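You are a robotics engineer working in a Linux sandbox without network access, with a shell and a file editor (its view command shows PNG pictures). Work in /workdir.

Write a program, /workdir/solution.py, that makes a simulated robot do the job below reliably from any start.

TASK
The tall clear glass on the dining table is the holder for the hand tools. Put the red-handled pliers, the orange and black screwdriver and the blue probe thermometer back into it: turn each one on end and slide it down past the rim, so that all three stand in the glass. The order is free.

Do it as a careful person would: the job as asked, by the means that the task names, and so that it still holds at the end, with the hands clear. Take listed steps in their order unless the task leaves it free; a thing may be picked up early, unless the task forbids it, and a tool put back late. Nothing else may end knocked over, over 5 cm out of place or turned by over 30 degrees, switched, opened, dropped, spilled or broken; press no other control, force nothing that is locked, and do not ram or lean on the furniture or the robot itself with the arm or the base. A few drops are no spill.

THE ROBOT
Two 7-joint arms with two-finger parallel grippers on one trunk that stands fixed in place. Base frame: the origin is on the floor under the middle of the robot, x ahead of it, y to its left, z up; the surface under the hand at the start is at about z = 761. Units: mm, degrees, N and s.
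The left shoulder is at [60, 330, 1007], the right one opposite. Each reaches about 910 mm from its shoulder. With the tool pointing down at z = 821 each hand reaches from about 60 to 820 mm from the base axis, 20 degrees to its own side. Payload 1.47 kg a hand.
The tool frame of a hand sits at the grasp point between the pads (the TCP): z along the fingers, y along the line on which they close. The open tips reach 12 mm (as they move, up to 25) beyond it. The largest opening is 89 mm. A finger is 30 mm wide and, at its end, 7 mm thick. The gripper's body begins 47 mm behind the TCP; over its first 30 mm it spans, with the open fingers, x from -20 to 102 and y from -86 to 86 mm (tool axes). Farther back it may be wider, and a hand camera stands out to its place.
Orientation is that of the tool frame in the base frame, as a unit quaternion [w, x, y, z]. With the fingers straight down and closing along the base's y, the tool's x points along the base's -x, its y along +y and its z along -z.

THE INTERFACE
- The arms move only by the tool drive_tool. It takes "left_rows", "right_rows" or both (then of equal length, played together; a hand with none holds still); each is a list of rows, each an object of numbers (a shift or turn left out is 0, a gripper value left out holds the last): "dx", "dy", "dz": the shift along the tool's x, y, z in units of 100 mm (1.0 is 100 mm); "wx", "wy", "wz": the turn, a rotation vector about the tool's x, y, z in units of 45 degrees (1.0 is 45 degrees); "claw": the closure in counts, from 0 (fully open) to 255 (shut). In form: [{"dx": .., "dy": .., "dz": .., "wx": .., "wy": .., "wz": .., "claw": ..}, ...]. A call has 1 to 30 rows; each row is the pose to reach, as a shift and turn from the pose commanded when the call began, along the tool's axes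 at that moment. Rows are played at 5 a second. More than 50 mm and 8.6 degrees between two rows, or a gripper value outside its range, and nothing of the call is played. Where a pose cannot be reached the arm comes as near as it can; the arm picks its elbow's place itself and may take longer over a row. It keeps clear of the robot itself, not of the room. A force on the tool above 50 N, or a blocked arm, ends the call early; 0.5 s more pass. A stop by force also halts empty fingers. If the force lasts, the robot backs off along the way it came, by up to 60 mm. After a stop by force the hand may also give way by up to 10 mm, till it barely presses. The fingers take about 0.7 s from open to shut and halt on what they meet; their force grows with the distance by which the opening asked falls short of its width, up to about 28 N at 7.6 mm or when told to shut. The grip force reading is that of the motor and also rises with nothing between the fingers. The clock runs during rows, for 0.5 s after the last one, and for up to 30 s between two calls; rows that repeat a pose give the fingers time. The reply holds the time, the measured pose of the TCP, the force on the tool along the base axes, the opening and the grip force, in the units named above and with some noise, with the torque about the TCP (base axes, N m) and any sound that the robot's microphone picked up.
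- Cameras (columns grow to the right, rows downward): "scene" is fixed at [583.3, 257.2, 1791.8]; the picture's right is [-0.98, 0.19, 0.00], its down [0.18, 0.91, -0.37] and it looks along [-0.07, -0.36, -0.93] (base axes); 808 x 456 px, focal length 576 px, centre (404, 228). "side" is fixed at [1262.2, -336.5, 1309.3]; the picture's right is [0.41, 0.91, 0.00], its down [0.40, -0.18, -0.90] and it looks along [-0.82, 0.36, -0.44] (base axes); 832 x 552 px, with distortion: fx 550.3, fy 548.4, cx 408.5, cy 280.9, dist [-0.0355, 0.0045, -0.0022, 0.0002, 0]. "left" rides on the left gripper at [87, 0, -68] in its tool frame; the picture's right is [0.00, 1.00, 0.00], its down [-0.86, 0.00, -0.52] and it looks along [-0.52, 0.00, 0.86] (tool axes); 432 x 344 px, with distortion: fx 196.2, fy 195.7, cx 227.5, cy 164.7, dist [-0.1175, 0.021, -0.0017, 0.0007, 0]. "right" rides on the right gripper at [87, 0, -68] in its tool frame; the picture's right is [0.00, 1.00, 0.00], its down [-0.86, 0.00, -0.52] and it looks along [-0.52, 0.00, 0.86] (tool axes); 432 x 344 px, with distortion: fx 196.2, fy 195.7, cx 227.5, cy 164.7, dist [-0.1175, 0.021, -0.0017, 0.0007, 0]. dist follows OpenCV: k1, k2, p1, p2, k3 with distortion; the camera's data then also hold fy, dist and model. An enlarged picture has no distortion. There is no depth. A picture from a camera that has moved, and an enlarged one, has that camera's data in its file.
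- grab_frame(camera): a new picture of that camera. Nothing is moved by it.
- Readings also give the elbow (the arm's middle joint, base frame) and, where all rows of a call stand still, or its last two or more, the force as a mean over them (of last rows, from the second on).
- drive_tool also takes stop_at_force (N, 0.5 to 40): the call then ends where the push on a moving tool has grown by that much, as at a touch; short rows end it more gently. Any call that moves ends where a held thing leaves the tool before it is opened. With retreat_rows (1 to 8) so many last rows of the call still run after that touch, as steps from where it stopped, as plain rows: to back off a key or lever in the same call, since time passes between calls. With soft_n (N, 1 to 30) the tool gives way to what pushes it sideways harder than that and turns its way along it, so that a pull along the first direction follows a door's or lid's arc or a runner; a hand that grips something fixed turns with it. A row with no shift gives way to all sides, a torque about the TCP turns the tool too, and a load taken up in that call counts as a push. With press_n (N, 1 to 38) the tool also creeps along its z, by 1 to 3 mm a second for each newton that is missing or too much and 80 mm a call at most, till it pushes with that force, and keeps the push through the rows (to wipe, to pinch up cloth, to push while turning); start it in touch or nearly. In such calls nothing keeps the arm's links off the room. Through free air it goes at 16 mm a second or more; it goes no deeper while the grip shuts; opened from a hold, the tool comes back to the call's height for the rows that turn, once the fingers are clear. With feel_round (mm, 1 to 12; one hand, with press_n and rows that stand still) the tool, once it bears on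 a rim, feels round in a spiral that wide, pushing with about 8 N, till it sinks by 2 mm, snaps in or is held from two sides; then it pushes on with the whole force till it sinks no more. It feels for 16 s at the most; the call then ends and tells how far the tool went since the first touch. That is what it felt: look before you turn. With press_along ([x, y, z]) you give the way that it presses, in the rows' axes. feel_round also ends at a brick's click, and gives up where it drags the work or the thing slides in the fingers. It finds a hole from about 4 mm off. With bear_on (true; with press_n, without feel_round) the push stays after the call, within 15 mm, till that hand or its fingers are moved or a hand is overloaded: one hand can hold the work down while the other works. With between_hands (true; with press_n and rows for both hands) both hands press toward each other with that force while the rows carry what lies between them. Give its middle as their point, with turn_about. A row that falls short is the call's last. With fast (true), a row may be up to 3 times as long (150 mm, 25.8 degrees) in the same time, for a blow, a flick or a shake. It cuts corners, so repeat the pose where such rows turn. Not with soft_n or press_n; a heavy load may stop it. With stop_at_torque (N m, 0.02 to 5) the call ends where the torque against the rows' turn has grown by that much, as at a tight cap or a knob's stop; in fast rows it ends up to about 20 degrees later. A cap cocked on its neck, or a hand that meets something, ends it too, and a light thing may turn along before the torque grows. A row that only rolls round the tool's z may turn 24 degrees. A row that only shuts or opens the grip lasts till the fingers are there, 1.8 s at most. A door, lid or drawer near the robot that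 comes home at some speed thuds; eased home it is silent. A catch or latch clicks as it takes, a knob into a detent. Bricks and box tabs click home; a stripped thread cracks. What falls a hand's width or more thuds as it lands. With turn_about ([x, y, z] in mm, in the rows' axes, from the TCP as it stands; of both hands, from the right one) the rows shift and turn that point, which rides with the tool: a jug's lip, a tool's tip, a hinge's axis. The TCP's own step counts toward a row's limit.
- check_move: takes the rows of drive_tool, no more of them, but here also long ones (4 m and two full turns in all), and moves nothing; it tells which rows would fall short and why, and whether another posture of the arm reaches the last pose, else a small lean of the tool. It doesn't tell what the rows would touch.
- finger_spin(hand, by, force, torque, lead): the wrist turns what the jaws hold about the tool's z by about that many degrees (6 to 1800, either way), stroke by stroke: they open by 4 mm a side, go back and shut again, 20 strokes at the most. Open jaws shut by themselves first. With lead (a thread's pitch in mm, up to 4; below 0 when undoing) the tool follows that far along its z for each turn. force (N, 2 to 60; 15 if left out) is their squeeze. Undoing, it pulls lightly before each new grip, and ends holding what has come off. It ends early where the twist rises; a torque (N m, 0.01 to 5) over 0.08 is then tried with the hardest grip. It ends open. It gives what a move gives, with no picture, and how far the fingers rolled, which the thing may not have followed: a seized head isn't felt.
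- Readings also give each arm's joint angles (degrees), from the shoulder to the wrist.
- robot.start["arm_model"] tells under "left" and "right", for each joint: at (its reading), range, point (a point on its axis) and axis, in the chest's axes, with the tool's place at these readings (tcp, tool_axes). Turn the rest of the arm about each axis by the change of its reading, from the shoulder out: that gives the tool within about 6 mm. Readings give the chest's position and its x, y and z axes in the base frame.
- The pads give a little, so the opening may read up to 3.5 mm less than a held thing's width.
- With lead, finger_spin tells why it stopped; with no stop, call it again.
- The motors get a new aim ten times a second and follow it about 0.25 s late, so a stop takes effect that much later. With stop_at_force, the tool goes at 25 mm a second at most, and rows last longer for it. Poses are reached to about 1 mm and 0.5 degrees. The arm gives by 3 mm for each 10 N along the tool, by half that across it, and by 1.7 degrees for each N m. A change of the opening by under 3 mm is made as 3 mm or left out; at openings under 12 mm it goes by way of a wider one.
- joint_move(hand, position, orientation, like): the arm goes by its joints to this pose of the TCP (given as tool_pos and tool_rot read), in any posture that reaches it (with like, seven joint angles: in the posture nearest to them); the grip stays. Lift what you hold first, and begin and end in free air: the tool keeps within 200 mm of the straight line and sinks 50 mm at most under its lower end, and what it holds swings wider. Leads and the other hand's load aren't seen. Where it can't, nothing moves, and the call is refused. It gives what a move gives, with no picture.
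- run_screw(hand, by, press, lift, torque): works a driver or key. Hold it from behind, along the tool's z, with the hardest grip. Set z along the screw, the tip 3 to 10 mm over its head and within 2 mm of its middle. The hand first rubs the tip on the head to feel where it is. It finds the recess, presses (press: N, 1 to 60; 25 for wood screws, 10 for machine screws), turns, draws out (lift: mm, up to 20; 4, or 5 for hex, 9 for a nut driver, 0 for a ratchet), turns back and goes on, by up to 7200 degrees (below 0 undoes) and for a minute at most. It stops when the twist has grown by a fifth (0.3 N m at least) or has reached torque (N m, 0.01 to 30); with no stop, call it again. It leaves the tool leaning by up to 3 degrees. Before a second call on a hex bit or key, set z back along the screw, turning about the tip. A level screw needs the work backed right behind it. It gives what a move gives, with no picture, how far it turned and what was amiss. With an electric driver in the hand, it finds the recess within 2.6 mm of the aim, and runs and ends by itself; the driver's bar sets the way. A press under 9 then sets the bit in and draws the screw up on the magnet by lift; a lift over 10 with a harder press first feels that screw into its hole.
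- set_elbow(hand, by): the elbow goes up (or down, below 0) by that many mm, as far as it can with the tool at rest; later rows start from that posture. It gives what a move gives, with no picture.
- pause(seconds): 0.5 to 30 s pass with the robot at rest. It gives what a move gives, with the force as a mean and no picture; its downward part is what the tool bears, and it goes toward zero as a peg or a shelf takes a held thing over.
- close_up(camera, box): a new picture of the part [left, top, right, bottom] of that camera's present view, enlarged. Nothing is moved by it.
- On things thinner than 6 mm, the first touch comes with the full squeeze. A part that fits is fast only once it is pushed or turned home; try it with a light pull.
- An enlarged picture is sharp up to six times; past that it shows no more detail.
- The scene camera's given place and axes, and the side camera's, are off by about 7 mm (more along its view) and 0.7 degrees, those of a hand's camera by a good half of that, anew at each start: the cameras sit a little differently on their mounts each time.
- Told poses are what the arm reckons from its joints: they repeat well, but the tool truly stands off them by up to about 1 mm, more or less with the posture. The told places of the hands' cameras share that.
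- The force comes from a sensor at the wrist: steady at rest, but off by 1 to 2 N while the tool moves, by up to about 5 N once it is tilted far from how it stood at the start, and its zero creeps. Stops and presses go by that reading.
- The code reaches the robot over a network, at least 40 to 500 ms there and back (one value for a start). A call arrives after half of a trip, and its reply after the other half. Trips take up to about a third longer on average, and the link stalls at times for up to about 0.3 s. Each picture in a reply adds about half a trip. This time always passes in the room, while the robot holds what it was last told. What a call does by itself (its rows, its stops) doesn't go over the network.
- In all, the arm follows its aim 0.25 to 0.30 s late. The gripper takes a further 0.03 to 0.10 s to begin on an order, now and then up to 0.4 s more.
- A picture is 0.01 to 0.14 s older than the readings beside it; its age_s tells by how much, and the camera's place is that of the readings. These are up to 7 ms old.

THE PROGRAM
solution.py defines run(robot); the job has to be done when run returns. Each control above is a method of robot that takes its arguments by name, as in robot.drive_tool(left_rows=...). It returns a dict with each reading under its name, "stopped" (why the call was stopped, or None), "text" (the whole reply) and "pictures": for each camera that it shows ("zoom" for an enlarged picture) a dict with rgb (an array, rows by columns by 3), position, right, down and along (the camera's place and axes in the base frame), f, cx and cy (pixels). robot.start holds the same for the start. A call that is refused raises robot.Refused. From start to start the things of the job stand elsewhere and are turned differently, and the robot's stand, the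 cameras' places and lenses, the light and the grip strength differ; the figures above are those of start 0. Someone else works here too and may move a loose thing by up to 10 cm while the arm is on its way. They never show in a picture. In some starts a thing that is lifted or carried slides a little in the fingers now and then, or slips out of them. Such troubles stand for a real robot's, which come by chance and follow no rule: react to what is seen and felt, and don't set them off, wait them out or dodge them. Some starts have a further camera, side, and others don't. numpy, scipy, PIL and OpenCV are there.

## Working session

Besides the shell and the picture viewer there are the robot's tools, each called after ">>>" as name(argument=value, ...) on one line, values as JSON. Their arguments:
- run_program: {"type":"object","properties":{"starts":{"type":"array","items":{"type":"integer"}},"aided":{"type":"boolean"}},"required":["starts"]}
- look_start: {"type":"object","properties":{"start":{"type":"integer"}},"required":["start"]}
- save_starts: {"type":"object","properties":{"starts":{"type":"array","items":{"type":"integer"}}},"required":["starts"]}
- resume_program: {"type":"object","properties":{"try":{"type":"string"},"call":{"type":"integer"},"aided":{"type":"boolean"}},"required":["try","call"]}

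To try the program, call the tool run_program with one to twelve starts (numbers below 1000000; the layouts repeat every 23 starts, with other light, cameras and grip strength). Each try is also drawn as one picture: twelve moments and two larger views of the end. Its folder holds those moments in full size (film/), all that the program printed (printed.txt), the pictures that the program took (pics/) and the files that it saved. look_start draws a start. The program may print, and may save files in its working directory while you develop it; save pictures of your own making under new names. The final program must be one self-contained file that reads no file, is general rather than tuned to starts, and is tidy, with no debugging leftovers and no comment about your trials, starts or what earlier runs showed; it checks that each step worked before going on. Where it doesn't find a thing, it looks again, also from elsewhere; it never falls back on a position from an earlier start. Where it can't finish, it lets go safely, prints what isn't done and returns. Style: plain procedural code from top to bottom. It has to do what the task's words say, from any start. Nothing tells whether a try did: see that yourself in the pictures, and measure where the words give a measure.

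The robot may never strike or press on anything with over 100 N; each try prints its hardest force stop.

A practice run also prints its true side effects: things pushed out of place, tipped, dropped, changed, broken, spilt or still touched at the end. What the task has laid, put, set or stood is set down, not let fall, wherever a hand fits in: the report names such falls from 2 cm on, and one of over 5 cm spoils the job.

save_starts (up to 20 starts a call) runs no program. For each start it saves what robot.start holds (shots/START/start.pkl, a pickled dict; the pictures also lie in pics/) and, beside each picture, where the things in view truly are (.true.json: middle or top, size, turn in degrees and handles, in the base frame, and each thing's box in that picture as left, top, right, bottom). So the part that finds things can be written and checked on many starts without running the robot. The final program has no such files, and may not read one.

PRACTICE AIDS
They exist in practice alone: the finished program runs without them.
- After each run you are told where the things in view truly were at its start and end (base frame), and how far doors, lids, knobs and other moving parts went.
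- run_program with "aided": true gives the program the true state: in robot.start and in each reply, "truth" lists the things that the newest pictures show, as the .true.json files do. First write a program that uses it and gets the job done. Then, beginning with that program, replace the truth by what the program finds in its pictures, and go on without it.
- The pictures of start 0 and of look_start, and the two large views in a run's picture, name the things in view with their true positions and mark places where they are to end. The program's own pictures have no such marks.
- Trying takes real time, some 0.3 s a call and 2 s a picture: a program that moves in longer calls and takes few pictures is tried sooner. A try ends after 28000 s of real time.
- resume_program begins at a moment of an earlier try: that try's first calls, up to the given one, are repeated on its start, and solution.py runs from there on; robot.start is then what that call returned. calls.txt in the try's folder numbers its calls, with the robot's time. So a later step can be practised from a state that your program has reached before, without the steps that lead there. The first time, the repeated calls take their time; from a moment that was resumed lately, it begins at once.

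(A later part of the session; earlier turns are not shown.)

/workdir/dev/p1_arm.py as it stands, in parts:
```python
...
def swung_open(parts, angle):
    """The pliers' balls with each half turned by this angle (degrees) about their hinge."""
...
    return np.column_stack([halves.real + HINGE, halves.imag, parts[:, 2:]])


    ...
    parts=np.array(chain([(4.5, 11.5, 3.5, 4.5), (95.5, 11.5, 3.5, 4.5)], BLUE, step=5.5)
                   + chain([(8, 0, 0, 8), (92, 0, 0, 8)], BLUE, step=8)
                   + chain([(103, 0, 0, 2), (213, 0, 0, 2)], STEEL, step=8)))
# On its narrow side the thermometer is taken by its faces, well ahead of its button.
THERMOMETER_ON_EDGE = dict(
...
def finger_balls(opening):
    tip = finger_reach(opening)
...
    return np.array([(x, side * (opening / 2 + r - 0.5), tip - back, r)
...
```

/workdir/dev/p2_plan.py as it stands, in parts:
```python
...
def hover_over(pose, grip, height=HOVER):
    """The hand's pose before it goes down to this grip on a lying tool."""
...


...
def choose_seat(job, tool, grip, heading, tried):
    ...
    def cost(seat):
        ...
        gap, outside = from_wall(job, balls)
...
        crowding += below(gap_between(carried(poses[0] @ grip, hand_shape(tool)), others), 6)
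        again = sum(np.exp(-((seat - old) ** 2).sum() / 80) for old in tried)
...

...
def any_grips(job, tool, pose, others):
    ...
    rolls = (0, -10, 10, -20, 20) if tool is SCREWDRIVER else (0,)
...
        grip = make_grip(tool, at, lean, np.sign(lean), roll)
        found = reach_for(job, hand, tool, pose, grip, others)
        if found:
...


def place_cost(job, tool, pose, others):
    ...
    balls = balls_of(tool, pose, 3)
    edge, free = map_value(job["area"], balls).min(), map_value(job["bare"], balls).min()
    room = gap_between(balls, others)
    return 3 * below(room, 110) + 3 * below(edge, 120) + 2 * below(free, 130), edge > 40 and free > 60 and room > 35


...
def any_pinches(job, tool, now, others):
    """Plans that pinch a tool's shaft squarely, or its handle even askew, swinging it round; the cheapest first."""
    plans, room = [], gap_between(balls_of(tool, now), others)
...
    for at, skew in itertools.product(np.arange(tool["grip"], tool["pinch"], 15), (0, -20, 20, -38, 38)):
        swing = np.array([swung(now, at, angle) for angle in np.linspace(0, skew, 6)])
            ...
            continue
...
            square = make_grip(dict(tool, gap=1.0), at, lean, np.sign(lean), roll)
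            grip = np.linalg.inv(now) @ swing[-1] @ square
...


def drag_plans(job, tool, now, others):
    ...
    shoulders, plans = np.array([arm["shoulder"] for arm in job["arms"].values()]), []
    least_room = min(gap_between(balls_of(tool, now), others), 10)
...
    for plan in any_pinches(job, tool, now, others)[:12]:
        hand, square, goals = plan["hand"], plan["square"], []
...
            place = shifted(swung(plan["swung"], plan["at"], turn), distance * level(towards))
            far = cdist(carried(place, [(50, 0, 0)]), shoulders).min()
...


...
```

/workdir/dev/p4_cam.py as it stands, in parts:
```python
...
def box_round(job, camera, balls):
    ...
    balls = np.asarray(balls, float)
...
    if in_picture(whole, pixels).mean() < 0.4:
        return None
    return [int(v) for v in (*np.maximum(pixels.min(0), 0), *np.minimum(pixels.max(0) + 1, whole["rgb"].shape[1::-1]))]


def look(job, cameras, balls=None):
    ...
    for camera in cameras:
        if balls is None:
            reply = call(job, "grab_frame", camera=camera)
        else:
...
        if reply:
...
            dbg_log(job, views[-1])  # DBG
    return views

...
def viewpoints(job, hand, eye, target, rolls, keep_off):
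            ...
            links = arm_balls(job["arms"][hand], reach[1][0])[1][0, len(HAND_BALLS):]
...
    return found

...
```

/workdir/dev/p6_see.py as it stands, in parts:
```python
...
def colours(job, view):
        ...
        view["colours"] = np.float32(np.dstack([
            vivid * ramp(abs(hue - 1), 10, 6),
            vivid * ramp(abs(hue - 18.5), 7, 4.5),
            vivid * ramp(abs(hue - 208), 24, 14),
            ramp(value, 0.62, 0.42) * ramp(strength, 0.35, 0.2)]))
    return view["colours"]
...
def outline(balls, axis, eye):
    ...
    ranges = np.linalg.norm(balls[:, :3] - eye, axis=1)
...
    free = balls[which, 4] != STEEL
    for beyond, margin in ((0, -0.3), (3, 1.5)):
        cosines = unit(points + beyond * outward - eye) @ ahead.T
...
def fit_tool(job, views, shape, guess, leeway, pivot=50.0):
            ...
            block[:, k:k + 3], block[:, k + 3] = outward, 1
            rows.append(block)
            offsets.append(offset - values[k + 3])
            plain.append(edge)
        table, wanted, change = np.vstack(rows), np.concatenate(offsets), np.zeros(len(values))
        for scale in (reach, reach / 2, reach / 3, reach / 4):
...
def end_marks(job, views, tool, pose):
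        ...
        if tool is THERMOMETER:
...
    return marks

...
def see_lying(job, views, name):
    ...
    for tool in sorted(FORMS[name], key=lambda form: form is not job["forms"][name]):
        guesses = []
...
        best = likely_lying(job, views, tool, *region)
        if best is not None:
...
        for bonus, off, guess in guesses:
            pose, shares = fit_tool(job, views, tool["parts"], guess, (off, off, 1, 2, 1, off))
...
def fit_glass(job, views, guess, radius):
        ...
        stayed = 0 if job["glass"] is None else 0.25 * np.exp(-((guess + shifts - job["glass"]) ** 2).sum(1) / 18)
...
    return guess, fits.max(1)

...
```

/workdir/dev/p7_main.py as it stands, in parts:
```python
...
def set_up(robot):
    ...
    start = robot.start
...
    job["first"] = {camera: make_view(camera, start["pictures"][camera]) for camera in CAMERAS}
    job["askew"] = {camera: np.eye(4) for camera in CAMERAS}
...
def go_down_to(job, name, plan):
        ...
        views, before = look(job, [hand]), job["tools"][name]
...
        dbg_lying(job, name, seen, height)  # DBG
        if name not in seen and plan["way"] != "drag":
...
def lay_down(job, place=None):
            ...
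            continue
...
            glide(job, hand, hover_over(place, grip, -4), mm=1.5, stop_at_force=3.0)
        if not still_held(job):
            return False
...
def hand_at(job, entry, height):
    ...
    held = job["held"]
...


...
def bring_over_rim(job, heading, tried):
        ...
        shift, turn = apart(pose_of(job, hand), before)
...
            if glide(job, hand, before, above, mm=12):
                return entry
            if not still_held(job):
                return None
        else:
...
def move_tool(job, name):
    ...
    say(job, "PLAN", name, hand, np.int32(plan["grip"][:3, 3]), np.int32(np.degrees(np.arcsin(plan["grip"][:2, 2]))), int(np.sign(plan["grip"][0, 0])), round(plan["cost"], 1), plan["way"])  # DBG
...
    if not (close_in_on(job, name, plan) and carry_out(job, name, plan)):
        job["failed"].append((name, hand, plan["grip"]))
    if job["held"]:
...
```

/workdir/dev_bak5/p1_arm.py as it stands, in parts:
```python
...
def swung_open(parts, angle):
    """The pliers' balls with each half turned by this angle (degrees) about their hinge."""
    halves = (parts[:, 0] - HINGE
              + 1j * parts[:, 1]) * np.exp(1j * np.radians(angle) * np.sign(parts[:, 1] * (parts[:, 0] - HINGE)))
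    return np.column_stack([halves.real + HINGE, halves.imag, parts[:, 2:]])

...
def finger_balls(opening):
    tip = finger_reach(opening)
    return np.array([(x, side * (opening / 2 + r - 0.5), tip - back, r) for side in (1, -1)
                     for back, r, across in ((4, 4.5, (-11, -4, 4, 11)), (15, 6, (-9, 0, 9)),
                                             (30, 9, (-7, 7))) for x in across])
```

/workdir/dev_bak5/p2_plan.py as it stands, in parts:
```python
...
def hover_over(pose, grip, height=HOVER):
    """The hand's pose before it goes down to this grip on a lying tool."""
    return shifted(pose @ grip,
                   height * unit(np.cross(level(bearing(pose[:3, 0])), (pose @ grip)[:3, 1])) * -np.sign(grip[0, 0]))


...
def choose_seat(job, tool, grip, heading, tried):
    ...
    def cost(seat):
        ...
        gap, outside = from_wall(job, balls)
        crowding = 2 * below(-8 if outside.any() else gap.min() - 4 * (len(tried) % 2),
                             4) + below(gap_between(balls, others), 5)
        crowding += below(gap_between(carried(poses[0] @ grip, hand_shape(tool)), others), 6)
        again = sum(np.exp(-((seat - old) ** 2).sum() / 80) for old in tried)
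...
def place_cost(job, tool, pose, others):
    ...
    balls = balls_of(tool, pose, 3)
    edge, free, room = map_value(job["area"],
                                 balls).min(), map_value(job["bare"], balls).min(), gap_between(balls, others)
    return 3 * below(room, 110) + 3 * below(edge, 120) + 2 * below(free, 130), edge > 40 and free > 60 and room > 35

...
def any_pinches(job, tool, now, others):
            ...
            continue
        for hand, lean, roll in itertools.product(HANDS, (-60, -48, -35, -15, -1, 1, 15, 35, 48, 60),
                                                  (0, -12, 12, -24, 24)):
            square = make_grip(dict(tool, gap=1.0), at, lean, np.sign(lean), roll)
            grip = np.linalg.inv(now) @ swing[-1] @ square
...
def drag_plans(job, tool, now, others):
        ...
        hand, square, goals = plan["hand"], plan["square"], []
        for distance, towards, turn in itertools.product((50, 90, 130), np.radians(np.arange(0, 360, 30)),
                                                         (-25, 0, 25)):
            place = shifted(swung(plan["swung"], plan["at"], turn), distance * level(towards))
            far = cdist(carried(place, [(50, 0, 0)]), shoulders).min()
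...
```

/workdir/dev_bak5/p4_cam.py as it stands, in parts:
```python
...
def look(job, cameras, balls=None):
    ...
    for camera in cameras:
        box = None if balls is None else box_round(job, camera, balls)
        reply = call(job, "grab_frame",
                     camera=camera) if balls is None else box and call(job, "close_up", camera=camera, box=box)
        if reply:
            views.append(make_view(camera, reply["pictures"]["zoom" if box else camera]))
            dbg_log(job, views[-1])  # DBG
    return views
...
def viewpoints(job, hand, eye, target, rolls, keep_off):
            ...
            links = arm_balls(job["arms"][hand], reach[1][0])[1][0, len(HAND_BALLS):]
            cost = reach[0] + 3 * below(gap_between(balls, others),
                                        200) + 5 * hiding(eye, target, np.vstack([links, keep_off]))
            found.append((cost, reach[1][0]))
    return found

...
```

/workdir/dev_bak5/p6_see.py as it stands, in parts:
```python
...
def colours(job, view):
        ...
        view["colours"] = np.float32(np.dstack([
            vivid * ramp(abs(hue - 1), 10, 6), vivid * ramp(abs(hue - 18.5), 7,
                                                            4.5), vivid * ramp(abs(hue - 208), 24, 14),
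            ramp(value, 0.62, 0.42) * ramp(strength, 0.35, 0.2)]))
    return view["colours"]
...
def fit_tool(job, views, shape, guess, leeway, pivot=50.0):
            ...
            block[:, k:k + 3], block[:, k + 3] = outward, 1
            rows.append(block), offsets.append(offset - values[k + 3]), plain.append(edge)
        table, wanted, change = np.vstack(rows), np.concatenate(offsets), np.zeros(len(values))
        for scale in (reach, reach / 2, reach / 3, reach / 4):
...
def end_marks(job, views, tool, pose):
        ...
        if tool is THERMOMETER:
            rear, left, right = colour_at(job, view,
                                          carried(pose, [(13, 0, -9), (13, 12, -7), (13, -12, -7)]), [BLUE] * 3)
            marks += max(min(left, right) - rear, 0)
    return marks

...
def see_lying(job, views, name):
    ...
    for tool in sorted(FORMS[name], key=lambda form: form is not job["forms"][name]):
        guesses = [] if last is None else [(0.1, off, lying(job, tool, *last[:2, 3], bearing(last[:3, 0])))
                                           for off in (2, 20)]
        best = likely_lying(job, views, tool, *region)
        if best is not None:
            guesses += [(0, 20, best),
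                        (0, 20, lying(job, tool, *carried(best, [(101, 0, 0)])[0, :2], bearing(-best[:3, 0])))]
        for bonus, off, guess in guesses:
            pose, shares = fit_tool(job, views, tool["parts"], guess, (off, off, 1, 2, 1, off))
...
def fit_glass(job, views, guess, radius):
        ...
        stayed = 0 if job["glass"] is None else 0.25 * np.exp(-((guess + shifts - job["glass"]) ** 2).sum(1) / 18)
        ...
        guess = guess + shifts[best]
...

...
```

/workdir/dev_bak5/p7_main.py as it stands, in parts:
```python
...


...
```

```bash
cd /workdir/dev; cat p8_dbg.py; cat ed.py; cat ev.sh tr.sh; ls /workdir /workdir/*/ | head -80
```

```text
import pickle, time, traceback
NAMES = {'pliers': 'pliers', 'cross screwdriver': 'screwdriver', 'probe thermometer': 'thermometer'}
DBG = dict(log=[], job=None, trace=None, truth={})
_print = print

def print(*a):
    say(DBG["job"], "PRINT", *a)
    if not str(a[0]).startswith("   ") and not str(a[0]).startswith("In the glass") or "Not" in str(a[0]): _print(*a)

def say(job, *a):
    if DBG["trace"] is None: DBG["trace"] = open("trace.txt", "w")
    _print(f"{job['now']['time_s']:6.1f} [{len(DBG['log'])}]" if job else "", *a, file=DBG["trace"], flush=True)

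def dbg_start(job):
    np.set_printoptions(precision=1, suppress=True, linewidth=200, legacy="1.25")
    DBG["job"] = job

def dbg_log(job, view):
    for t in job["now"].get("truth", []):
        if "size" in t: DBG["truth"][NAMES.get(t["name"], t["name"])] = t
    import copy, sys
    state = {k: copy.deepcopy(job.get(k)) for k in ("table", "glass", "heading", "tools", "standing", "held", "askew", "white", "middle")}
    state["form_numbers"] = {n: ([f is job["forms"][n] for f in FORMS[n]] + [True]).index(True) % len(FORMS[n]) for n in FORMS}
    f = sys._getframe(2)
    label = f.f_code.co_name + "<" + f.f_back.f_code.co_name
    DBG["log"].append(dict(label=label, state=state, now={k: v for k, v in job["now"].items() if k not in ("pictures", "text", "arm_model")},
                           view=dict(view, rgb=cv2.imencode(".png", view["rgb"])[1])))

def dbg_off(job, name, pose):
    t = DBG["truth"].get(name)
    if t is None: return ""
    c = carried(pose, [(FORMS[name][0]["length"] / 2, 0, 0)])[0]
    return f"off {np.round(c - t['centre'])} yaw {(np.degrees(bearing(pose[:3, 0])) - t['yaw'] + 180) % 360 - 180:.0f} tilt {np.degrees(np.arcsin(-pose[2, 0])):.0f}/{t['tilt']}"

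def dbg_glass(job):
    t = DBG["truth"].get("pint glass")
    return job["glass"] if t is None or job["glass"] is None else f"off {job['glass'] - t['centre'][:2]}"

def dbg_lying(job, name, seen, height):
    pose = job["tools"].get(name)
    say(job, "lying", name, height, name in seen, job.get("dbg"), pose is not None and f"{pose[:2, 3]} {np.degrees(bearing(pose[:3, 0])):.1f} {dbg_off(job, name, pose)}")

def dbg_held(job, before, plain):
    held = job["held"]
    d = np.linalg.inv(before) @ held["in_hand"]
    tip = carried(d, [(held["tool"]["length"], 0, 0)])[0] - (held["tool"]["length"], 0, 0)
    say(job, "held", held["tool"]["name"], plain, job.get("dbg"), "w", opening_of(job, held["hand"]), "tip moved", tip, "turn", Rotation.from_matrix(d[:3, :3]).as_rotvec(degrees=True),
        dbg_off(job, held["tool"]["name"], pose_of(job, held["hand"]) @ held["in_hand"]))

_run = run

def run(robot):
    t0 = time.time()
    try:
        _run(robot)
    except Exception:
        print(traceback.format_exc())
    finally:
        job = DBG["job"]
        _print(f"robot time {job['now']['time_s']:.0f} s, real {time.time() - t0:.0f} s, {len(DBG['log'])} pictures")
        pickle.dump(dict(start=dict(robot.start), log=DBG["log"], maps={k: np.float16(job[k]) for k in ("area", "bare", "roaming")}), open("log.pkl", "wb"))
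def edit(path):
    global s,cur
    cur='/workdir/dev/'+path;s=open(cur).read()
def rep(a,b):
    global s
    assert a in s,a
    s=s.replace(a,b);open(cur,'w').write(s)
def block(a,b,new):
    global s
    i=s.index(a);j=s.index(b,i) if b else len(s);s=s[:i]+new+s[j:];open(cur,'w').write(s)
#!/bin/bash
# ev.sh run : only the unusual events
grep "PLAN\|drag\|STOP\|SHORT\|CHECK\|No \|no \|stuck\|NOT\|False\|entry\|refused\|slipped\|laid\|glass not\|glass search\|Trace\|glided\|down at" /workdir/runs/$1/trace.txt | sed 's/np.float64//; s/; the commanded.*//; s/STOPPED drive_tool stopped in/STOP/; s/the force on the tool changed by as much.*/force/; s/PRINT *//; s/tip moved.*//' | cut -c1-${W:-120}
#!/bin/bash
# tr.sh run from to
awk -v a=${2:-0} -v b=${3:-9999} '$1+0>=a && $1+0<=b' /workdir/runs/$1/trace.txt | grep -v "lying.* \(22\|0\|None\) True" | sed 's/STOPPED drive_tool stopped in/STOP/; s/the force on the tool changed by as much.*/force/; s/PRINT *//' | cut -c1-${W:-150}
/workdir:
__pycache__
dev
dev_bak1
dev_bak2
dev_bak3
dev_bak4
m0.png
m1.png
pics
runs
shots
solution.py
start0
tab.py

/workdir/__pycache__/:
solution.cpython-313.pyc

/workdir/dev/:
base.py
build.sh
chairs.py
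common.py
ed.py
ev.sh
exp1.py
jobs.pkl
kin0.py
kin1.py
logs.py
mkjobs.py
mm.py
mont.py
p1_arm.py
p2_plan.py
p3_move.py
p4_cam.py
p5_table.py
p6_see.py
p7_main.py
p8_dbg.py
p9_drag.py
proto_main.py
seats.py
t_area.py
t_cal.py
t_cal2.py
t_col.py
t_col2.py
t_dbg.py
t_droop.py
t_find.py
t_fit.py
t_forms.py
t_g2.py
t_gerr.py
t_glass.py
t_hand.py
t_map.py
t_moved.py
t_none.py
t_plan.py
t_seat.py
t_shape.py
t_stand.py
t_tint.py
tr.sh
truthjob.py
wrap.py

/workdir/dev_bak1/:
base.py
chairs.py
common.py
exp1.py
kin0.py
kin1.py
logs.py
```

```bash
cd /workdir/dev; rm -rf ../dev_bak5; mkdir ../dev_bak5; cp *.py *.sh ../dev_bak5/
cat > /tmp/fix.py <<'EOF'
exec(open('/workdir/dev/ed.py').read())
edit('p1_arm.py')
rep('''    halves = (parts[:, 0] - HINGE
              + 1j * parts[:, 1]) * np.exp(1j * np.radians(angle) * np.sign(parts[:, 1] * (parts[:, 0] - HINGE)))
''','''    along, across = parts[:, 0] - HINGE, parts[:, 1]
    halves = (along + 1j * across) * np.exp(1j * np.radians(angle) * np.sign(across * along))
''')
rep('''                   + chain([(8, 0, 0, 8), (92, 0, 0, 8)], BLUE,
                           step=8) + chain([(103, 0, 0, 2), (213, 0, 0, 2)], STEEL, step=8)))
''','''                   + chain([(8, 0, 0, 8), (92, 0, 0, 8)], BLUE, step=8)
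                   + chain([(103, 0, 0, 2), (213, 0, 0, 2)], STEEL, step=8)))
''')
rep('''    return np.array([(x, side * (opening / 2 + r - 0.5), tip - back, r) for side in (1, -1)
                     for back, r, across in ((4, 4.5, (-11, -4, 4, 11)), (15, 6, (-9, 0, 9)),
                                             (30, 9, (-7, 7))) for x in across])
''','''    rows = ((4, 4.5, (-11, -4, 4, 11)), (15, 6, (-9, 0, 9)), (30, 9, (-7, 7)))
    return np.array([(x, side * (opening / 2 + r - 0.5), tip - back, r)
                     for side in (1, -1) for back, r, across in rows for x in across])
''')
edit('p2_plan.py')
rep('''    return shifted(pose @ grip,
                   height * unit(np.cross(level(bearing(pose[:3, 0])), (pose @ grip)[:3, 1])) * -np.sign(grip[0, 0]))
''','''    down = pose @ grip
    upward = -np.sign(grip[0, 0]) * unit(np.cross(level(bearing(pose[:3, 0])), down[:3, 1]))
    return shifted(down, height * upward)
''')
rep('''        crowding = 2 * below(-8 if outside.any() else gap.min() - 4 * (len(tried) % 2),
                             4) + below(gap_between(balls, others), 5)
''','''        off_wall = -8 if outside.any() else gap.min() - 4 * (len(tried) % 2)
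        crowding = 2 * below(off_wall, 4) + below(gap_between(balls, others), 5)
''')
rep('''    for hand, at, lean, roll in itertools.product(HANDS, tool["balance"],
                                                  (-50, -40, -30, -15, -1, 1, 15, 30, 40, 50), rolls):
''','''    leans = (-50, -40, -30, -15, -1, 1, 15, 30, 40, 50)
    for hand, at, lean, roll in itertools.product(HANDS, tool["balance"], leans, rolls):
''')
rep('''    edge, free, room = map_value(job["area"],
                                 balls).min(), map_value(job["bare"], balls).min(), gap_between(balls, others)
''','''    edge, free = map_value(job["area"], balls).min(), map_value(job["bare"], balls).min()
    room = gap_between(balls, others)
''')
rep('''    plans, room = [], gap_between(balls_of(tool, now), others)
    for at, skew''','''    plans, room = [], gap_between(balls_of(tool, now), others)
    leans, rolls = (-60, -48, -35, -15, -1, 1, 15, 35, 48, 60), (0, -12, 12, -24, 24)
    for at, skew''')
rep('''        for hand, lean, roll in itertools.product(HANDS, (-60, -48, -35, -15, -1, 1, 15, 35, 48, 60),
                                                  (0, -12, 12, -24, 24)):
''','''        for hand, lean, roll in itertools.product(HANDS, leans, rolls):
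''')
rep('''    least_room = min(gap_between(balls_of(tool, now), others), 10)
''','''    least_room = min(gap_between(balls_of(tool, now), others), 10)
    moves = list(itertools.product((50, 90, 130), np.radians(np.arange(0, 360, 30)), (-25, 0, 25)))
''')
rep('''        for distance, towards, turn in itertools.product((50, 90, 130), np.radians(np.arange(0, 360, 30)),
                                                         (-25, 0, 25)):
''','''        for distance, towards, turn in moves:
''')
edit('p4_cam.py')
rep('''    pixels = project(job, whole,
                     (balls[:, None, :3] + balls[:, None, 3:] * np.vstack([np.eye(3), -np.eye(3)])).reshape(-1, 3))
''','''    extremes = balls[:, None, :3] + balls[:, None, 3:] * np.vstack([np.eye(3), -np.eye(3)])
    pixels = project(job, whole, extremes.reshape(-1, 3))
''')
rep('''        box = None if balls is None else box_round(job, camera, balls)
        reply = call(job, "grab_frame",
                     camera=camera) if balls is None else box and call(job, "close_up", camera=camera, box=box)
        if reply:
            views.append(make_view(camera, reply["pictures"]["zoom" if box else camera]))
''','''        if balls is None:
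            reply = call(job, "grab_frame", camera=camera)
        else:
            box = box_round(job, camera, balls)
            reply = box and call(job, "close_up", camera=camera, box=box)
        if reply:
            views.append(make_view(camera, reply["pictures"][camera if balls is None else "zoom"]))
''')
rep('''            cost = reach[0] + 3 * below(gap_between(balls, others),
                                        200) + 5 * hiding(eye, target, np.vstack([links, keep_off]))
            found.append((cost, reach[1][0]))
''','''            hidden = hiding(eye, target, np.vstack([links, keep_off]))
            found.append((reach[0] + 3 * below(gap_between(balls, others), 200) + 5 * hidden, reach[1][0]))
''')
edit('p6_see.py')
rep('''            vivid * ramp(abs(hue - 1), 10, 6), vivid * ramp(abs(hue - 18.5), 7,
                                                            4.5), vivid * ramp(abs(hue - 208), 24, 14),
''','''            vivid * ramp(abs(hue - 1), 10, 6),
            vivid * ramp(abs(hue - 18.5), 7, 4.5),
            vivid * ramp(abs(hue - 208), 24, 14),
''')
rep('''    points = balls[which,
                   :3] + outward * (balls[:, 3] / np.sqrt(1 - np.minimum(balls[:, 3] / ranges, 0.9) ** 2))[which, None]
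''','''    seen_radii = balls[:, 3] / np.sqrt(1 - np.minimum(balls[:, 3] / ranges, 0.9) ** 2)
    points = balls[which, :3] + outward * seen_radii[which, None]
''')
rep('''            rows.append(block), offsets.append(offset - values[k + 3]), plain.append(edge)
''','''            rows.append(block)
            offsets.append(offset - values[k + 3])
            plain.append(edge)
''')
rep('''            rear, left, right = colour_at(job, view,
                                          carried(pose, [(13, 0, -9), (13, 12, -7), (13, -12, -7)]), [BLUE] * 3)
            marks += max(min(left, right) - rear, 0)
''','''            spots = carried(pose, [(13, 0, -9), (13, 12, -7), (13, -12, -7)])
            button, left, right = colour_at(job, view, spots, [BLUE] * 3)
            marks += max(min(left, right) - button, 0)
''')
rep('''        guesses = [] if last is None else [(0.1, off, lying(job, tool, *last[:2, 3], bearing(last[:3, 0])))
                                           for off in (2, 20)]
        best = likely_lying(job, views, tool, *region)
        if best is not None:
            guesses += [(0, 20, best),
                        (0, 20, lying(job, tool, *carried(best, [(101, 0, 0)])[0, :2], bearing(-best[:3, 0])))]
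''','''        guesses = []
        if last is not None:
            guesses += [(0.1, off, lying(job, tool, *last[:2, 3], bearing(last[:3, 0]))) for off in (2, 20)]
        best = likely_lying(job, views, tool, *region)
        if best is not None:
            turned_round = lying(job, tool, *carried(best, [(101, 0, 0)])[0, :2], bearing(-best[:3, 0]))
            guesses += [(0, 20, best), (0, 20, turned_round)]
''')
rep('''        best = ndimage.gaussian_filter((fits.sum(0) + stayed).reshape(count, count), 0.8 / cell,
                                       mode="nearest").argmax()
        guess = guess + shifts[best]
''','''        total = (fits.sum(0) + stayed).reshape(count, count)
        guess = guess + shifts[ndimage.gaussian_filter(total, 0.8 / cell, mode="nearest").argmax()]
''')
edit('p7_main.py')
rep('''    job = dict(robot=robot, now=dict(start), arms={hand: measure_arm(start, hand) for hand in HANDS}, table=TABLE_Z,
               glass=None, heading=0.0, tools={}, forms={name: FORMS[name][0]
                                                         for name in FORMS}, standing=[], held=None, failed=[])
''','''    job = dict(robot=robot, now=dict(start), table=TABLE_Z, glass=None, heading=0.0,
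               tools={}, standing=[], held=None, failed=[])
    job["arms"] = {hand: measure_arm(start, hand) for hand in HANDS}
    job["forms"] = {name: FORMS[name][0] for name in FORMS}
''')
rep('''        seen = [lying_tool
                for lying_tool in sorted(on_table(job), key=name.__eq__) if views and see_lying(job, views, lying_tool)]
''','''        seen = [each for each in sorted(on_table(job), key=name.__eq__) if views and see_lying(job, views, each)]
''')
rep('''        if glide(job, hand,
                 hover_over(place, grip)) and glide(job, hand, hover_over(place, grip, 14), mm=5, stop_at_force=3.0):
            glide(job, hand, hover_over(place, grip, -4), mm=1.5, stop_at_force=3.0)
''','''        hovering = glide(job, hand, hover_over(place, grip))
        if hovering and glide(job, hand, hover_over(place, grip, 14), mm=5, stop_at_force=3.0):
            glide(job, hand, hover_over(place, grip, -4), mm=1.5, stop_at_force=3.0)
''')
rep('''    return slide(job, held["tool"], entry["heading"], entry["seat"], entry["back"],
                 height) @ np.linalg.inv(held["in_hand"])
''','''    pose = slide(job, held["tool"], entry["heading"], entry["seat"], entry["back"], height)
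    return pose @ np.linalg.inv(held["in_hand"])
''')
rep('''        if shift < 60 and turn < 20 and can_glide(job, hand, before, above, hand_at(job, entry, 90),
                                                  hand_at(job, entry, 0)):
''','''        way = [before, above, hand_at(job, entry, 90), hand_at(job, entry, 0)]
        if shift < 60 and turn < 20 and can_glide(job, hand, *way):
''')
rep('''    watch_glass(job, other(hand),
                np.vstack([arm_at(job, hand, joints) for joints in (None, plan["posture"], plan["next"])]))
''','''    working_arm = np.vstack([arm_at(job, hand, joints) for joints in (None, plan["posture"], plan["next"])])
    watch_glass(job, other(hand), working_arm)
''')
EOF
python3 /tmp/fix.py && ./build.sh final && cd .. && grep -n "DBG\|dbg\|say(" solution.py; awk 'length>120' solution.py | wc -l; python3 -m pyflakes solution.py 2>&1 | head; python3 - <<'EOF'
import sys, importlib.util, numpy as np
def load(files, name):
    src=''.join(open(f).read() for f in files)
    src='\n'.join(l for l in src.split('\n') if not l.endswith('# DBG'))
    ns={}; exec(src, ns); return ns
import glob
a=load(sorted(glob.glob('/workdir/dev_bak5/p[1-7]_*.py')),'a'); b=load(['/workdir/solution.py'],'b')
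for n in a['FORMS']:
    print(n, all(np.allclose(x['parts'],y['parts']) for x,y in zip(a['FORMS'][n],b['FORMS'][n])))
print(np.allclose(a['finger_balls'](30),b['finger_balls'](30)))
job=dict(table=761.)
for side in (1,-1):
    p=a['lying'](job,a['SCREWDRIVER'],400,100,0.7); g=a['make_grip'](a['SCREWDRIVER'],30,20,side,10)
    print(np.allclose(a['hover_over'](p,g),b['hover_over'](p,g)))
EOF
```

```text
1834 ../solution.py
0
python3.13: No module named pyflakes
pliers True
screwdriver True
thermometer True
True
True
True
```

>>> run_program(starts=[207,208,209,210,211,212,213,214,215,216,217,218])

```text
start 207: the program ran to its end; ended at 252 s after 229 calls; force stops 0; side effects: none; picture: runs/018_start207/film.png
truly, at the start (base frame, mm): probe thermometer middle [680.0, 81.0, 769.0], turned 128.0 degrees; pint glass middle [581.0, 38.0, 836.0], turned 141.0 degrees; pliers middle [425.0, -144.0, 769.0], turned 169.0 degrees; cross screwdriver middle [810.0, 41.0, 776.0], turned -42.0 degrees
truly, at the end (base frame, mm): probe thermometer middle [571.0, 47.0, 874.0], turned -120.0 degrees; pint glass middle [581.0, 38.0, 836.0], turned 141.0 degrees; pliers middle [587.0, 47.0, 856.0], turned -141.0 degrees; cross screwdriver middle [583.0, 39.0, 868.0], turned 179.0 degrees; probe thermometer button middle [572.0, 69.0, 964.0], slid to -0.0 (shut 0.0, open 3.0)
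truly, parts that move: probe thermometer button slides from 0 (shut) to 3 (open) mm: -0 at the start, -0 to -0 on the way, -0 at the end
joint_move was refused: it found no way there; nothing moved
joint_move was refused: it found no way there; nothing moved
joint_move was refused: it found no way there; nothing moved
In the glass: the pliers.
In the glass: the screwdriver.
In the glass: the thermometer.

start 208: the program ran to its end; ended at 274 s after 219 calls; force stops 0; side effects: none; picture: runs/018_start208/film.png
truly, at the start (base frame, mm): probe thermometer middle [630.0, 153.0, 769.0], turned 50.0 degrees; pint glass middle [739.0, 39.0, 836.0], turned -125.0 degrees; pliers middle [449.0, -74.0, 769.0], turned -124.0 degrees; cross screwdriver middle [681.0, 104.0, 776.0], turned 45.0 degrees; probe thermometer button middle [571.0, 83.0, 779.0], slid to -0.0 (shut 0.0, open 3.0)
truly, at the end (base frame, mm): probe thermometer middle [725.0, 42.0, 876.0], turned -88.0 degrees; pint glass middle [739.0, 39.0, 836.0], turned -125.0 degrees; pliers middle [741.0, 47.0, 855.0], turned -104.0 degrees; cross screwdriver middle [740.0, 40.0, 869.0], turned -165.0 degrees; probe thermometer button middle [716.0, 53.0, 967.0], slid to -0.0 (shut 0.0, open 3.0)
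truly, parts that move: probe thermometer button slides from 0 (shut) to 3 (open) mm: -0 at the start, -0 to -0 on the way, -0 at the end
The thermometer slipped out of the fingers.
In the glass: the pliers.
In the glass: the screwdriver.
In the glass: the thermometer.

start 209: the program ran to its end; ended at 391 s after 244 calls; force stops 0; side effects: none; picture: runs/018_start209/film.png
truly, at the start (base frame, mm): probe thermometer middle [655.0, 184.0, 769.0], turned 85.0 degrees; pint glass middle [692.0, -20.0, 836.0], turned 167.0 degrees; pliers middle [565.0, -80.0, 769.0], turned -25.0 degrees; cross screwdriver middle [784.0, 30.0, 776.0], turned -51.0 degrees
truly, at the end (base frame, mm): probe thermometer middle [673.0, -31.0, 877.0], turned 98.0 degrees; pint glass middle [692.0, -20.0, 836.0], turned 167.0 degrees; pliers middle [695.0, -9.0, 856.0], turned -139.0 degrees; cross screwdriver middle [691.0, -19.0, 871.0], turned -162.0 degrees; probe thermometer button middle [665.0, -44.0, 968.0], slid to -0.0 (shut 0.0, open 3.0)
truly, parts that move: probe thermometer button slides from 0 (shut) to 3 (open) mm: -0 at the start, -0 to -0 on the way, -0 at the end
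In the glass: the pliers.
In the glass: the screwdriver.
In the glass: the thermometer.

start 210: the program ran to its end; ended at 229 s after 180 calls; force stops 0; side effects: none; picture: runs/018_start210/film.png
truly, at the start (base frame, mm): probe thermometer middle [487.0, 9.0, 769.0], turned 84.0 degrees; pint glass middle [663.0, -75.0, 836.0], turned -132.0 degrees; pliers middle [404.0, -209.0, 769.0], turned -163.0 degrees; cross screwdriver middle [716.0, 194.0, 776.0], turned 60.0 degrees; probe thermometer button middle [478.0, -82.0, 779.0], slid to -0.0 (shut 0.0, open 3.0)
truly, at the end (base frame, mm): probe thermometer middle [643.0, -80.0, 877.0], turned 77.0 degrees; pint glass middle [663.0, -75.0, 836.0], turned -132.0 degrees; pliers middle [668.0, -65.0, 856.0], turned -130.0 degrees; cross screwdriver middle [665.0, -74.0, 869.0], turned -166.0 degrees; probe thermometer button middle [631.0, -95.0, 967.0], slid to -0.0 (shut 0.0, open 3.0)
truly, parts that move: probe thermometer button slides from 0 (shut) to 3 (open) mm: -0 at the start, -0 to -0 on the way, -0 at the end
In the glass: the pliers.
In the glass: the screwdriver.
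In the glass: the thermometer.

start 211: the program ran to its end; ended at 202 s after 174 calls; force stops 0; side effects: none; picture: runs/018_start211/film.png
truly, at the start (base frame, mm): probe thermometer middle [519.0, -98.0, 769.0], turned -4.0 degrees; pint glass middle [817.0, -36.0, 836.0], turned 146.0 degrees; pliers middle [362.0, -244.0, 769.0], turned -151.0 degrees; cross screwdriver middle [803.0, 245.0, 776.0], turned 7.0 degrees; probe thermometer button middle [428.0, -91.0, 779.0], slid to -0.0 (shut 0.0, open 3.0)
truly, at the end (base frame, mm): probe thermometer middle [803.0, -38.0, 874.0], turned 85.0 degrees; pint glass middle [817.0, -36.0, 836.0], turned 146.0 degrees; pliers middle [824.0, -27.0, 856.0], turned -174.0 degrees; cross screwdriver middle [819.0, -35.0, 869.0], turned 166.0 degrees; probe thermometer button middle [792.0, -57.0, 963.0], slid to -0.0 (shut 0.0, open 3.0)
truly, parts that move: probe thermometer button slides from 0 (shut) to 3 (open) mm: -0 at the start, -0 to -0 on the way, -0 at the end
In the glass: the pliers.
In the glass: the screwdriver.
In the glass: the thermometer.

start 212: the program ran to its end; ended at 232 s after 186 calls; force stops 0; side effects: none; picture: runs/018_start212/film.png
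truly, at the start (base frame, mm): probe thermometer middle [528.0, -20.0, 769.0], turned 56.0 degrees; pint glass middle [779.0, -75.0, 836.0], turned -107.0 degrees; pliers middle [362.0, -160.0, 769.0], turned 126.0 degrees; cross screwdriver middle [744.0, 189.0, 776.0], turned 34.0 degrees; probe thermometer button middle [477.0, -96.0, 779.0], slid to -0.0 (shut 0.0, open 3.0)
truly, at the end (base frame, mm): probe thermometer middle [762.0, -67.0, 876.0], turned 42.0 degrees; pint glass middle [779.0, -75.0, 836.0], turned -107.0 degrees; pliers middle [789.0, -69.0, 856.0], turned -171.0 degrees; cross screwdriver middle [781.0, -74.0, 869.0], turned 152.0 degrees; probe thermometer button middle [741.0, -73.0, 966.0], slid to -0.0 (shut 0.0, open 3.0)
truly, parts that move: probe thermometer button slides from 0 (shut) to 3 (open) mm: -0 at the start, -0 to -0 on the way, -0 at the end
joint_move was refused: it found no way there; nothing moved
In the glass: the pliers.
In the glass: the screwdriver.
In the glass: the thermometer.

start 213: the program ran to its end; ended at 258 s after 231 calls; force stops 0; side effects: none; picture: runs/018_start213/film.png
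truly, at the start (base frame, mm): probe thermometer middle [585.0, 205.0, 769.0], turned -142.0 degrees; pint glass middle [799.0, -13.0, 836.0], turned 90.0 degrees; pliers middle [340.0, -142.0, 769.0], turned -179.0 degrees; cross screwdriver middle [782.0, 388.0, 776.0], turned -41.0 degrees
truly, at the end (base frame, mm): probe thermometer middle [787.0, -18.0, 874.0], turned 99.0 degrees; pint glass middle [799.0, -13.0, 836.0], turned 90.0 degrees; pliers middle [807.0, -5.0, 856.0], turned -153.0 degrees; cross screwdriver middle [801.0, -13.0, 869.0], turned 174.0 degrees; probe thermometer button middle [780.0, -40.0, 963.0], slid to -0.0 (shut 0.0, open 3.0); kitchen roll middle [998.0, -202.0, 878.0], turned 45.0 degrees
truly, parts that move: probe thermometer button slides from 0 (shut) to 3 (open) mm: -0 at the start, -0 to -0 on the way, -0 at the end
In the glass: the pliers.
In the glass: the screwdriver.
In the glass: the thermometer.

start 214: the program ran to its end; ended at 307 s after 260 calls; force stops 0; side effects: none; picture: runs/018_start214/film.png
truly, at the start (base frame, mm): probe thermometer middle [503.0, -32.0, 769.0], turned -138.0 degrees; pint glass middle [923.0, -207.0, 836.0], turned -10.0 degrees; pliers middle [362.0, -197.0, 769.0], turned -49.0 degrees; cross screwdriver middle [801.0, -15.0, 776.0], turned -147.0 degrees; probe thermometer button middle [571.0, 30.0, 779.0], slid to -0.0 (shut 0.0, open 3.0)
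truly, at the end (base frame, mm): probe thermometer middle [899.0, -198.0, 877.0], turned 74.0 degrees; pint glass middle [919.0, -205.0, 836.0], turned -10.0 degrees; pliers middle [927.0, -198.0, 856.0], turned -172.0 degrees; cross screwdriver middle [913.0, -202.0, 872.0], turned 153.0 degrees; probe thermometer button middle [887.0, -202.0, 968.0], slid to -0.0 (shut 0.0, open 3.0); kitchen roll middle [1034.0, -309.0, 878.0], turned 45.0 degrees; kitchen roll holder middle [1041.0, -312.0, 930.0], turned 45.0 degrees
truly, parts that move: probe thermometer button slides from 0 (shut) to 3 (open) mm: -0 at the start, -0 to -0 on the way, -0 at the end
In the glass: the pliers.
In the glass: the screwdriver.
In the glass: the thermometer.

start 215: the program ran to its end; ended at 359 s after 276 calls; force stops 0; side effects: none; picture: runs/018_start215/film.png
truly, at the start (base frame, mm): probe thermometer middle [600.0, 89.0, 769.0], turned 125.0 degrees; pint glass middle [701.0, -68.0, 836.0], turned 37.0 degrees; pliers middle [448.0, -95.0, 769.0], turned 75.0 degrees; cross screwdriver middle [752.0, 234.0, 776.0], turned 52.0 degrees
truly, at the end (base frame, mm): probe thermometer middle [692.0, -77.0, 874.0], turned 119.0 degrees; pint glass middle [701.0, -68.0, 836.0], turned 37.0 degrees; pliers middle [708.0, -58.0, 856.0], turned -137.0 degrees; cross screwdriver middle [703.0, -68.0, 869.0], turned -164.0 degrees; probe thermometer button middle [693.0, -100.0, 963.0], slid to -0.0 (shut 0.0, open 3.0)
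truly, parts that move: probe thermometer button slides from 0 (shut) to 3 (open) mm: -0 at the start, -0 to -0 on the way, -0 at the end
The pliers slipped out of the fingers.
The pliers slipped out of the fingers.
In the glass: the pliers.
In the glass: the screwdriver.
In the glass: the thermometer.

start 216: the program ran to its end; ended at 261 s after 220 calls; force stops 0; side effects: none; picture: runs/018_start216/film.png
truly, at the start (base frame, mm): probe thermometer middle [485.0, -35.0, 769.0], turned 117.0 degrees; pint glass middle [787.0, -39.0, 836.0], turned 107.0 degrees; pliers middle [417.0, -199.0, 769.0], turned -150.0 degrees; cross screwdriver middle [753.0, 139.0, 776.0], turned 10.0 degrees; probe thermometer button middle [527.0, -116.0, 779.0], slid to -0.0 (shut 0.0, open 3.0)
truly, at the end (base frame, mm): probe thermometer middle [773.0, -44.0, 876.0], turned 92.0 degrees; pint glass middle [787.0, -39.0, 836.0], turned 107.0 degrees; pliers middle [795.0, -32.0, 856.0], turned -156.0 degrees; cross screwdriver middle [790.0, -44.0, 868.0], turned -174.0 degrees; probe thermometer button middle [764.0, -58.0, 967.0], slid to -0.0 (shut 0.0, open 3.0)
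truly, parts that move: probe thermometer button slides from 0 (shut) to 3 (open) mm: -0 at the start, -0 to -0 on the way, -0 at the end
The screwdriver slipped out of the fingers.
In the glass: the pliers.
In the glass: the screwdriver.
In the glass: the thermometer.

start 217: the program ran to its end; ended at 375 s after 308 calls; force stops 0; side effects: none; picture: runs/018_start217/film.png
truly, at the start (base frame, mm): probe thermometer middle [654.0, 144.0, 769.0], turned -147.0 degrees; pint glass middle [927.0, -148.0, 836.0], turned -129.0 degrees; pliers middle [527.0, -172.0, 769.0], turned 125.0 degrees; cross screwdriver middle [670.0, 19.0, 776.0], turned -149.0 degrees
truly, at the end (base frame, mm): probe thermometer middle [907.0, -148.0, 876.0], turned 60.0 degrees; pint glass middle [927.0, -148.0, 836.0], turned -128.0 degrees; pliers middle [934.0, -141.0, 856.0], turned -153.0 degrees; cross screwdriver middle [929.0, -152.0, 868.0], turned 180.0 degrees; probe thermometer button middle [889.0, -165.0, 964.0], slid to -0.0 (shut 0.0, open 3.0); kitchen roll middle [998.0, -344.0, 878.0], turned 45.0 degrees; kitchen roll holder middle [1006.0, -348.0, 930.0], turned 45.0 degrees
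truly, parts that move: probe thermometer button slides from 0 (shut) to 3 (open) mm: -0 at the start, -0 to -0 on the way, -0 at the end
The screwdriver slipped out of the fingers.
The thermometer slipped out of the fingers.
In the glass: the pliers.
In the glass: the screwdriver.
In the glass: the thermometer.

start 218: the program ran to its end; ended at 352 s after 242 calls; force stops 0; side effects: none; picture: runs/018_start218/film.png
truly, at the start (base frame, mm): probe thermometer middle [306.0, 363.0, 769.0], turned 111.0 degrees; pint glass middle [448.0, 303.0, 836.0], turned 20.0 degrees; pliers middle [339.0, 112.0, 769.0], turned -136.0 degrees; cross screwdriver middle [344.0, 693.0, 776.0], turned -125.0 degrees; probe thermometer button middle [339.0, 278.0, 779.0], slid to -0.0 (shut 0.0, open 3.0)
truly, at the end (base frame, mm): probe thermometer middle [434.0, 283.0, 876.0], turned 128.0 degrees; pint glass middle [444.0, 299.0, 836.0], turned 18.0 degrees; pliers middle [438.0, 307.0, 855.0], turned -78.0 degrees; cross screwdriver middle [444.0, 301.0, 869.0], turned -133.0 degrees; probe thermometer button middle [438.0, 262.0, 966.0], slid to -0.0 (shut 0.0, open 3.0)
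truly, parts that move: probe thermometer button slides from 0 (shut) to 3 (open) mm: -0 at the start, -0 to -0 on the way, -0 at the end
In the glass: the pliers.
In the glass: the screwdriver.
In the glass: the thermometer.
```

```bash
cd /workdir; md5sum solution.py; cp solution.py dev/final_run018.py.txt
```

```text
edbcdaab855b569546bbb411a85d7b78  solution.py
```

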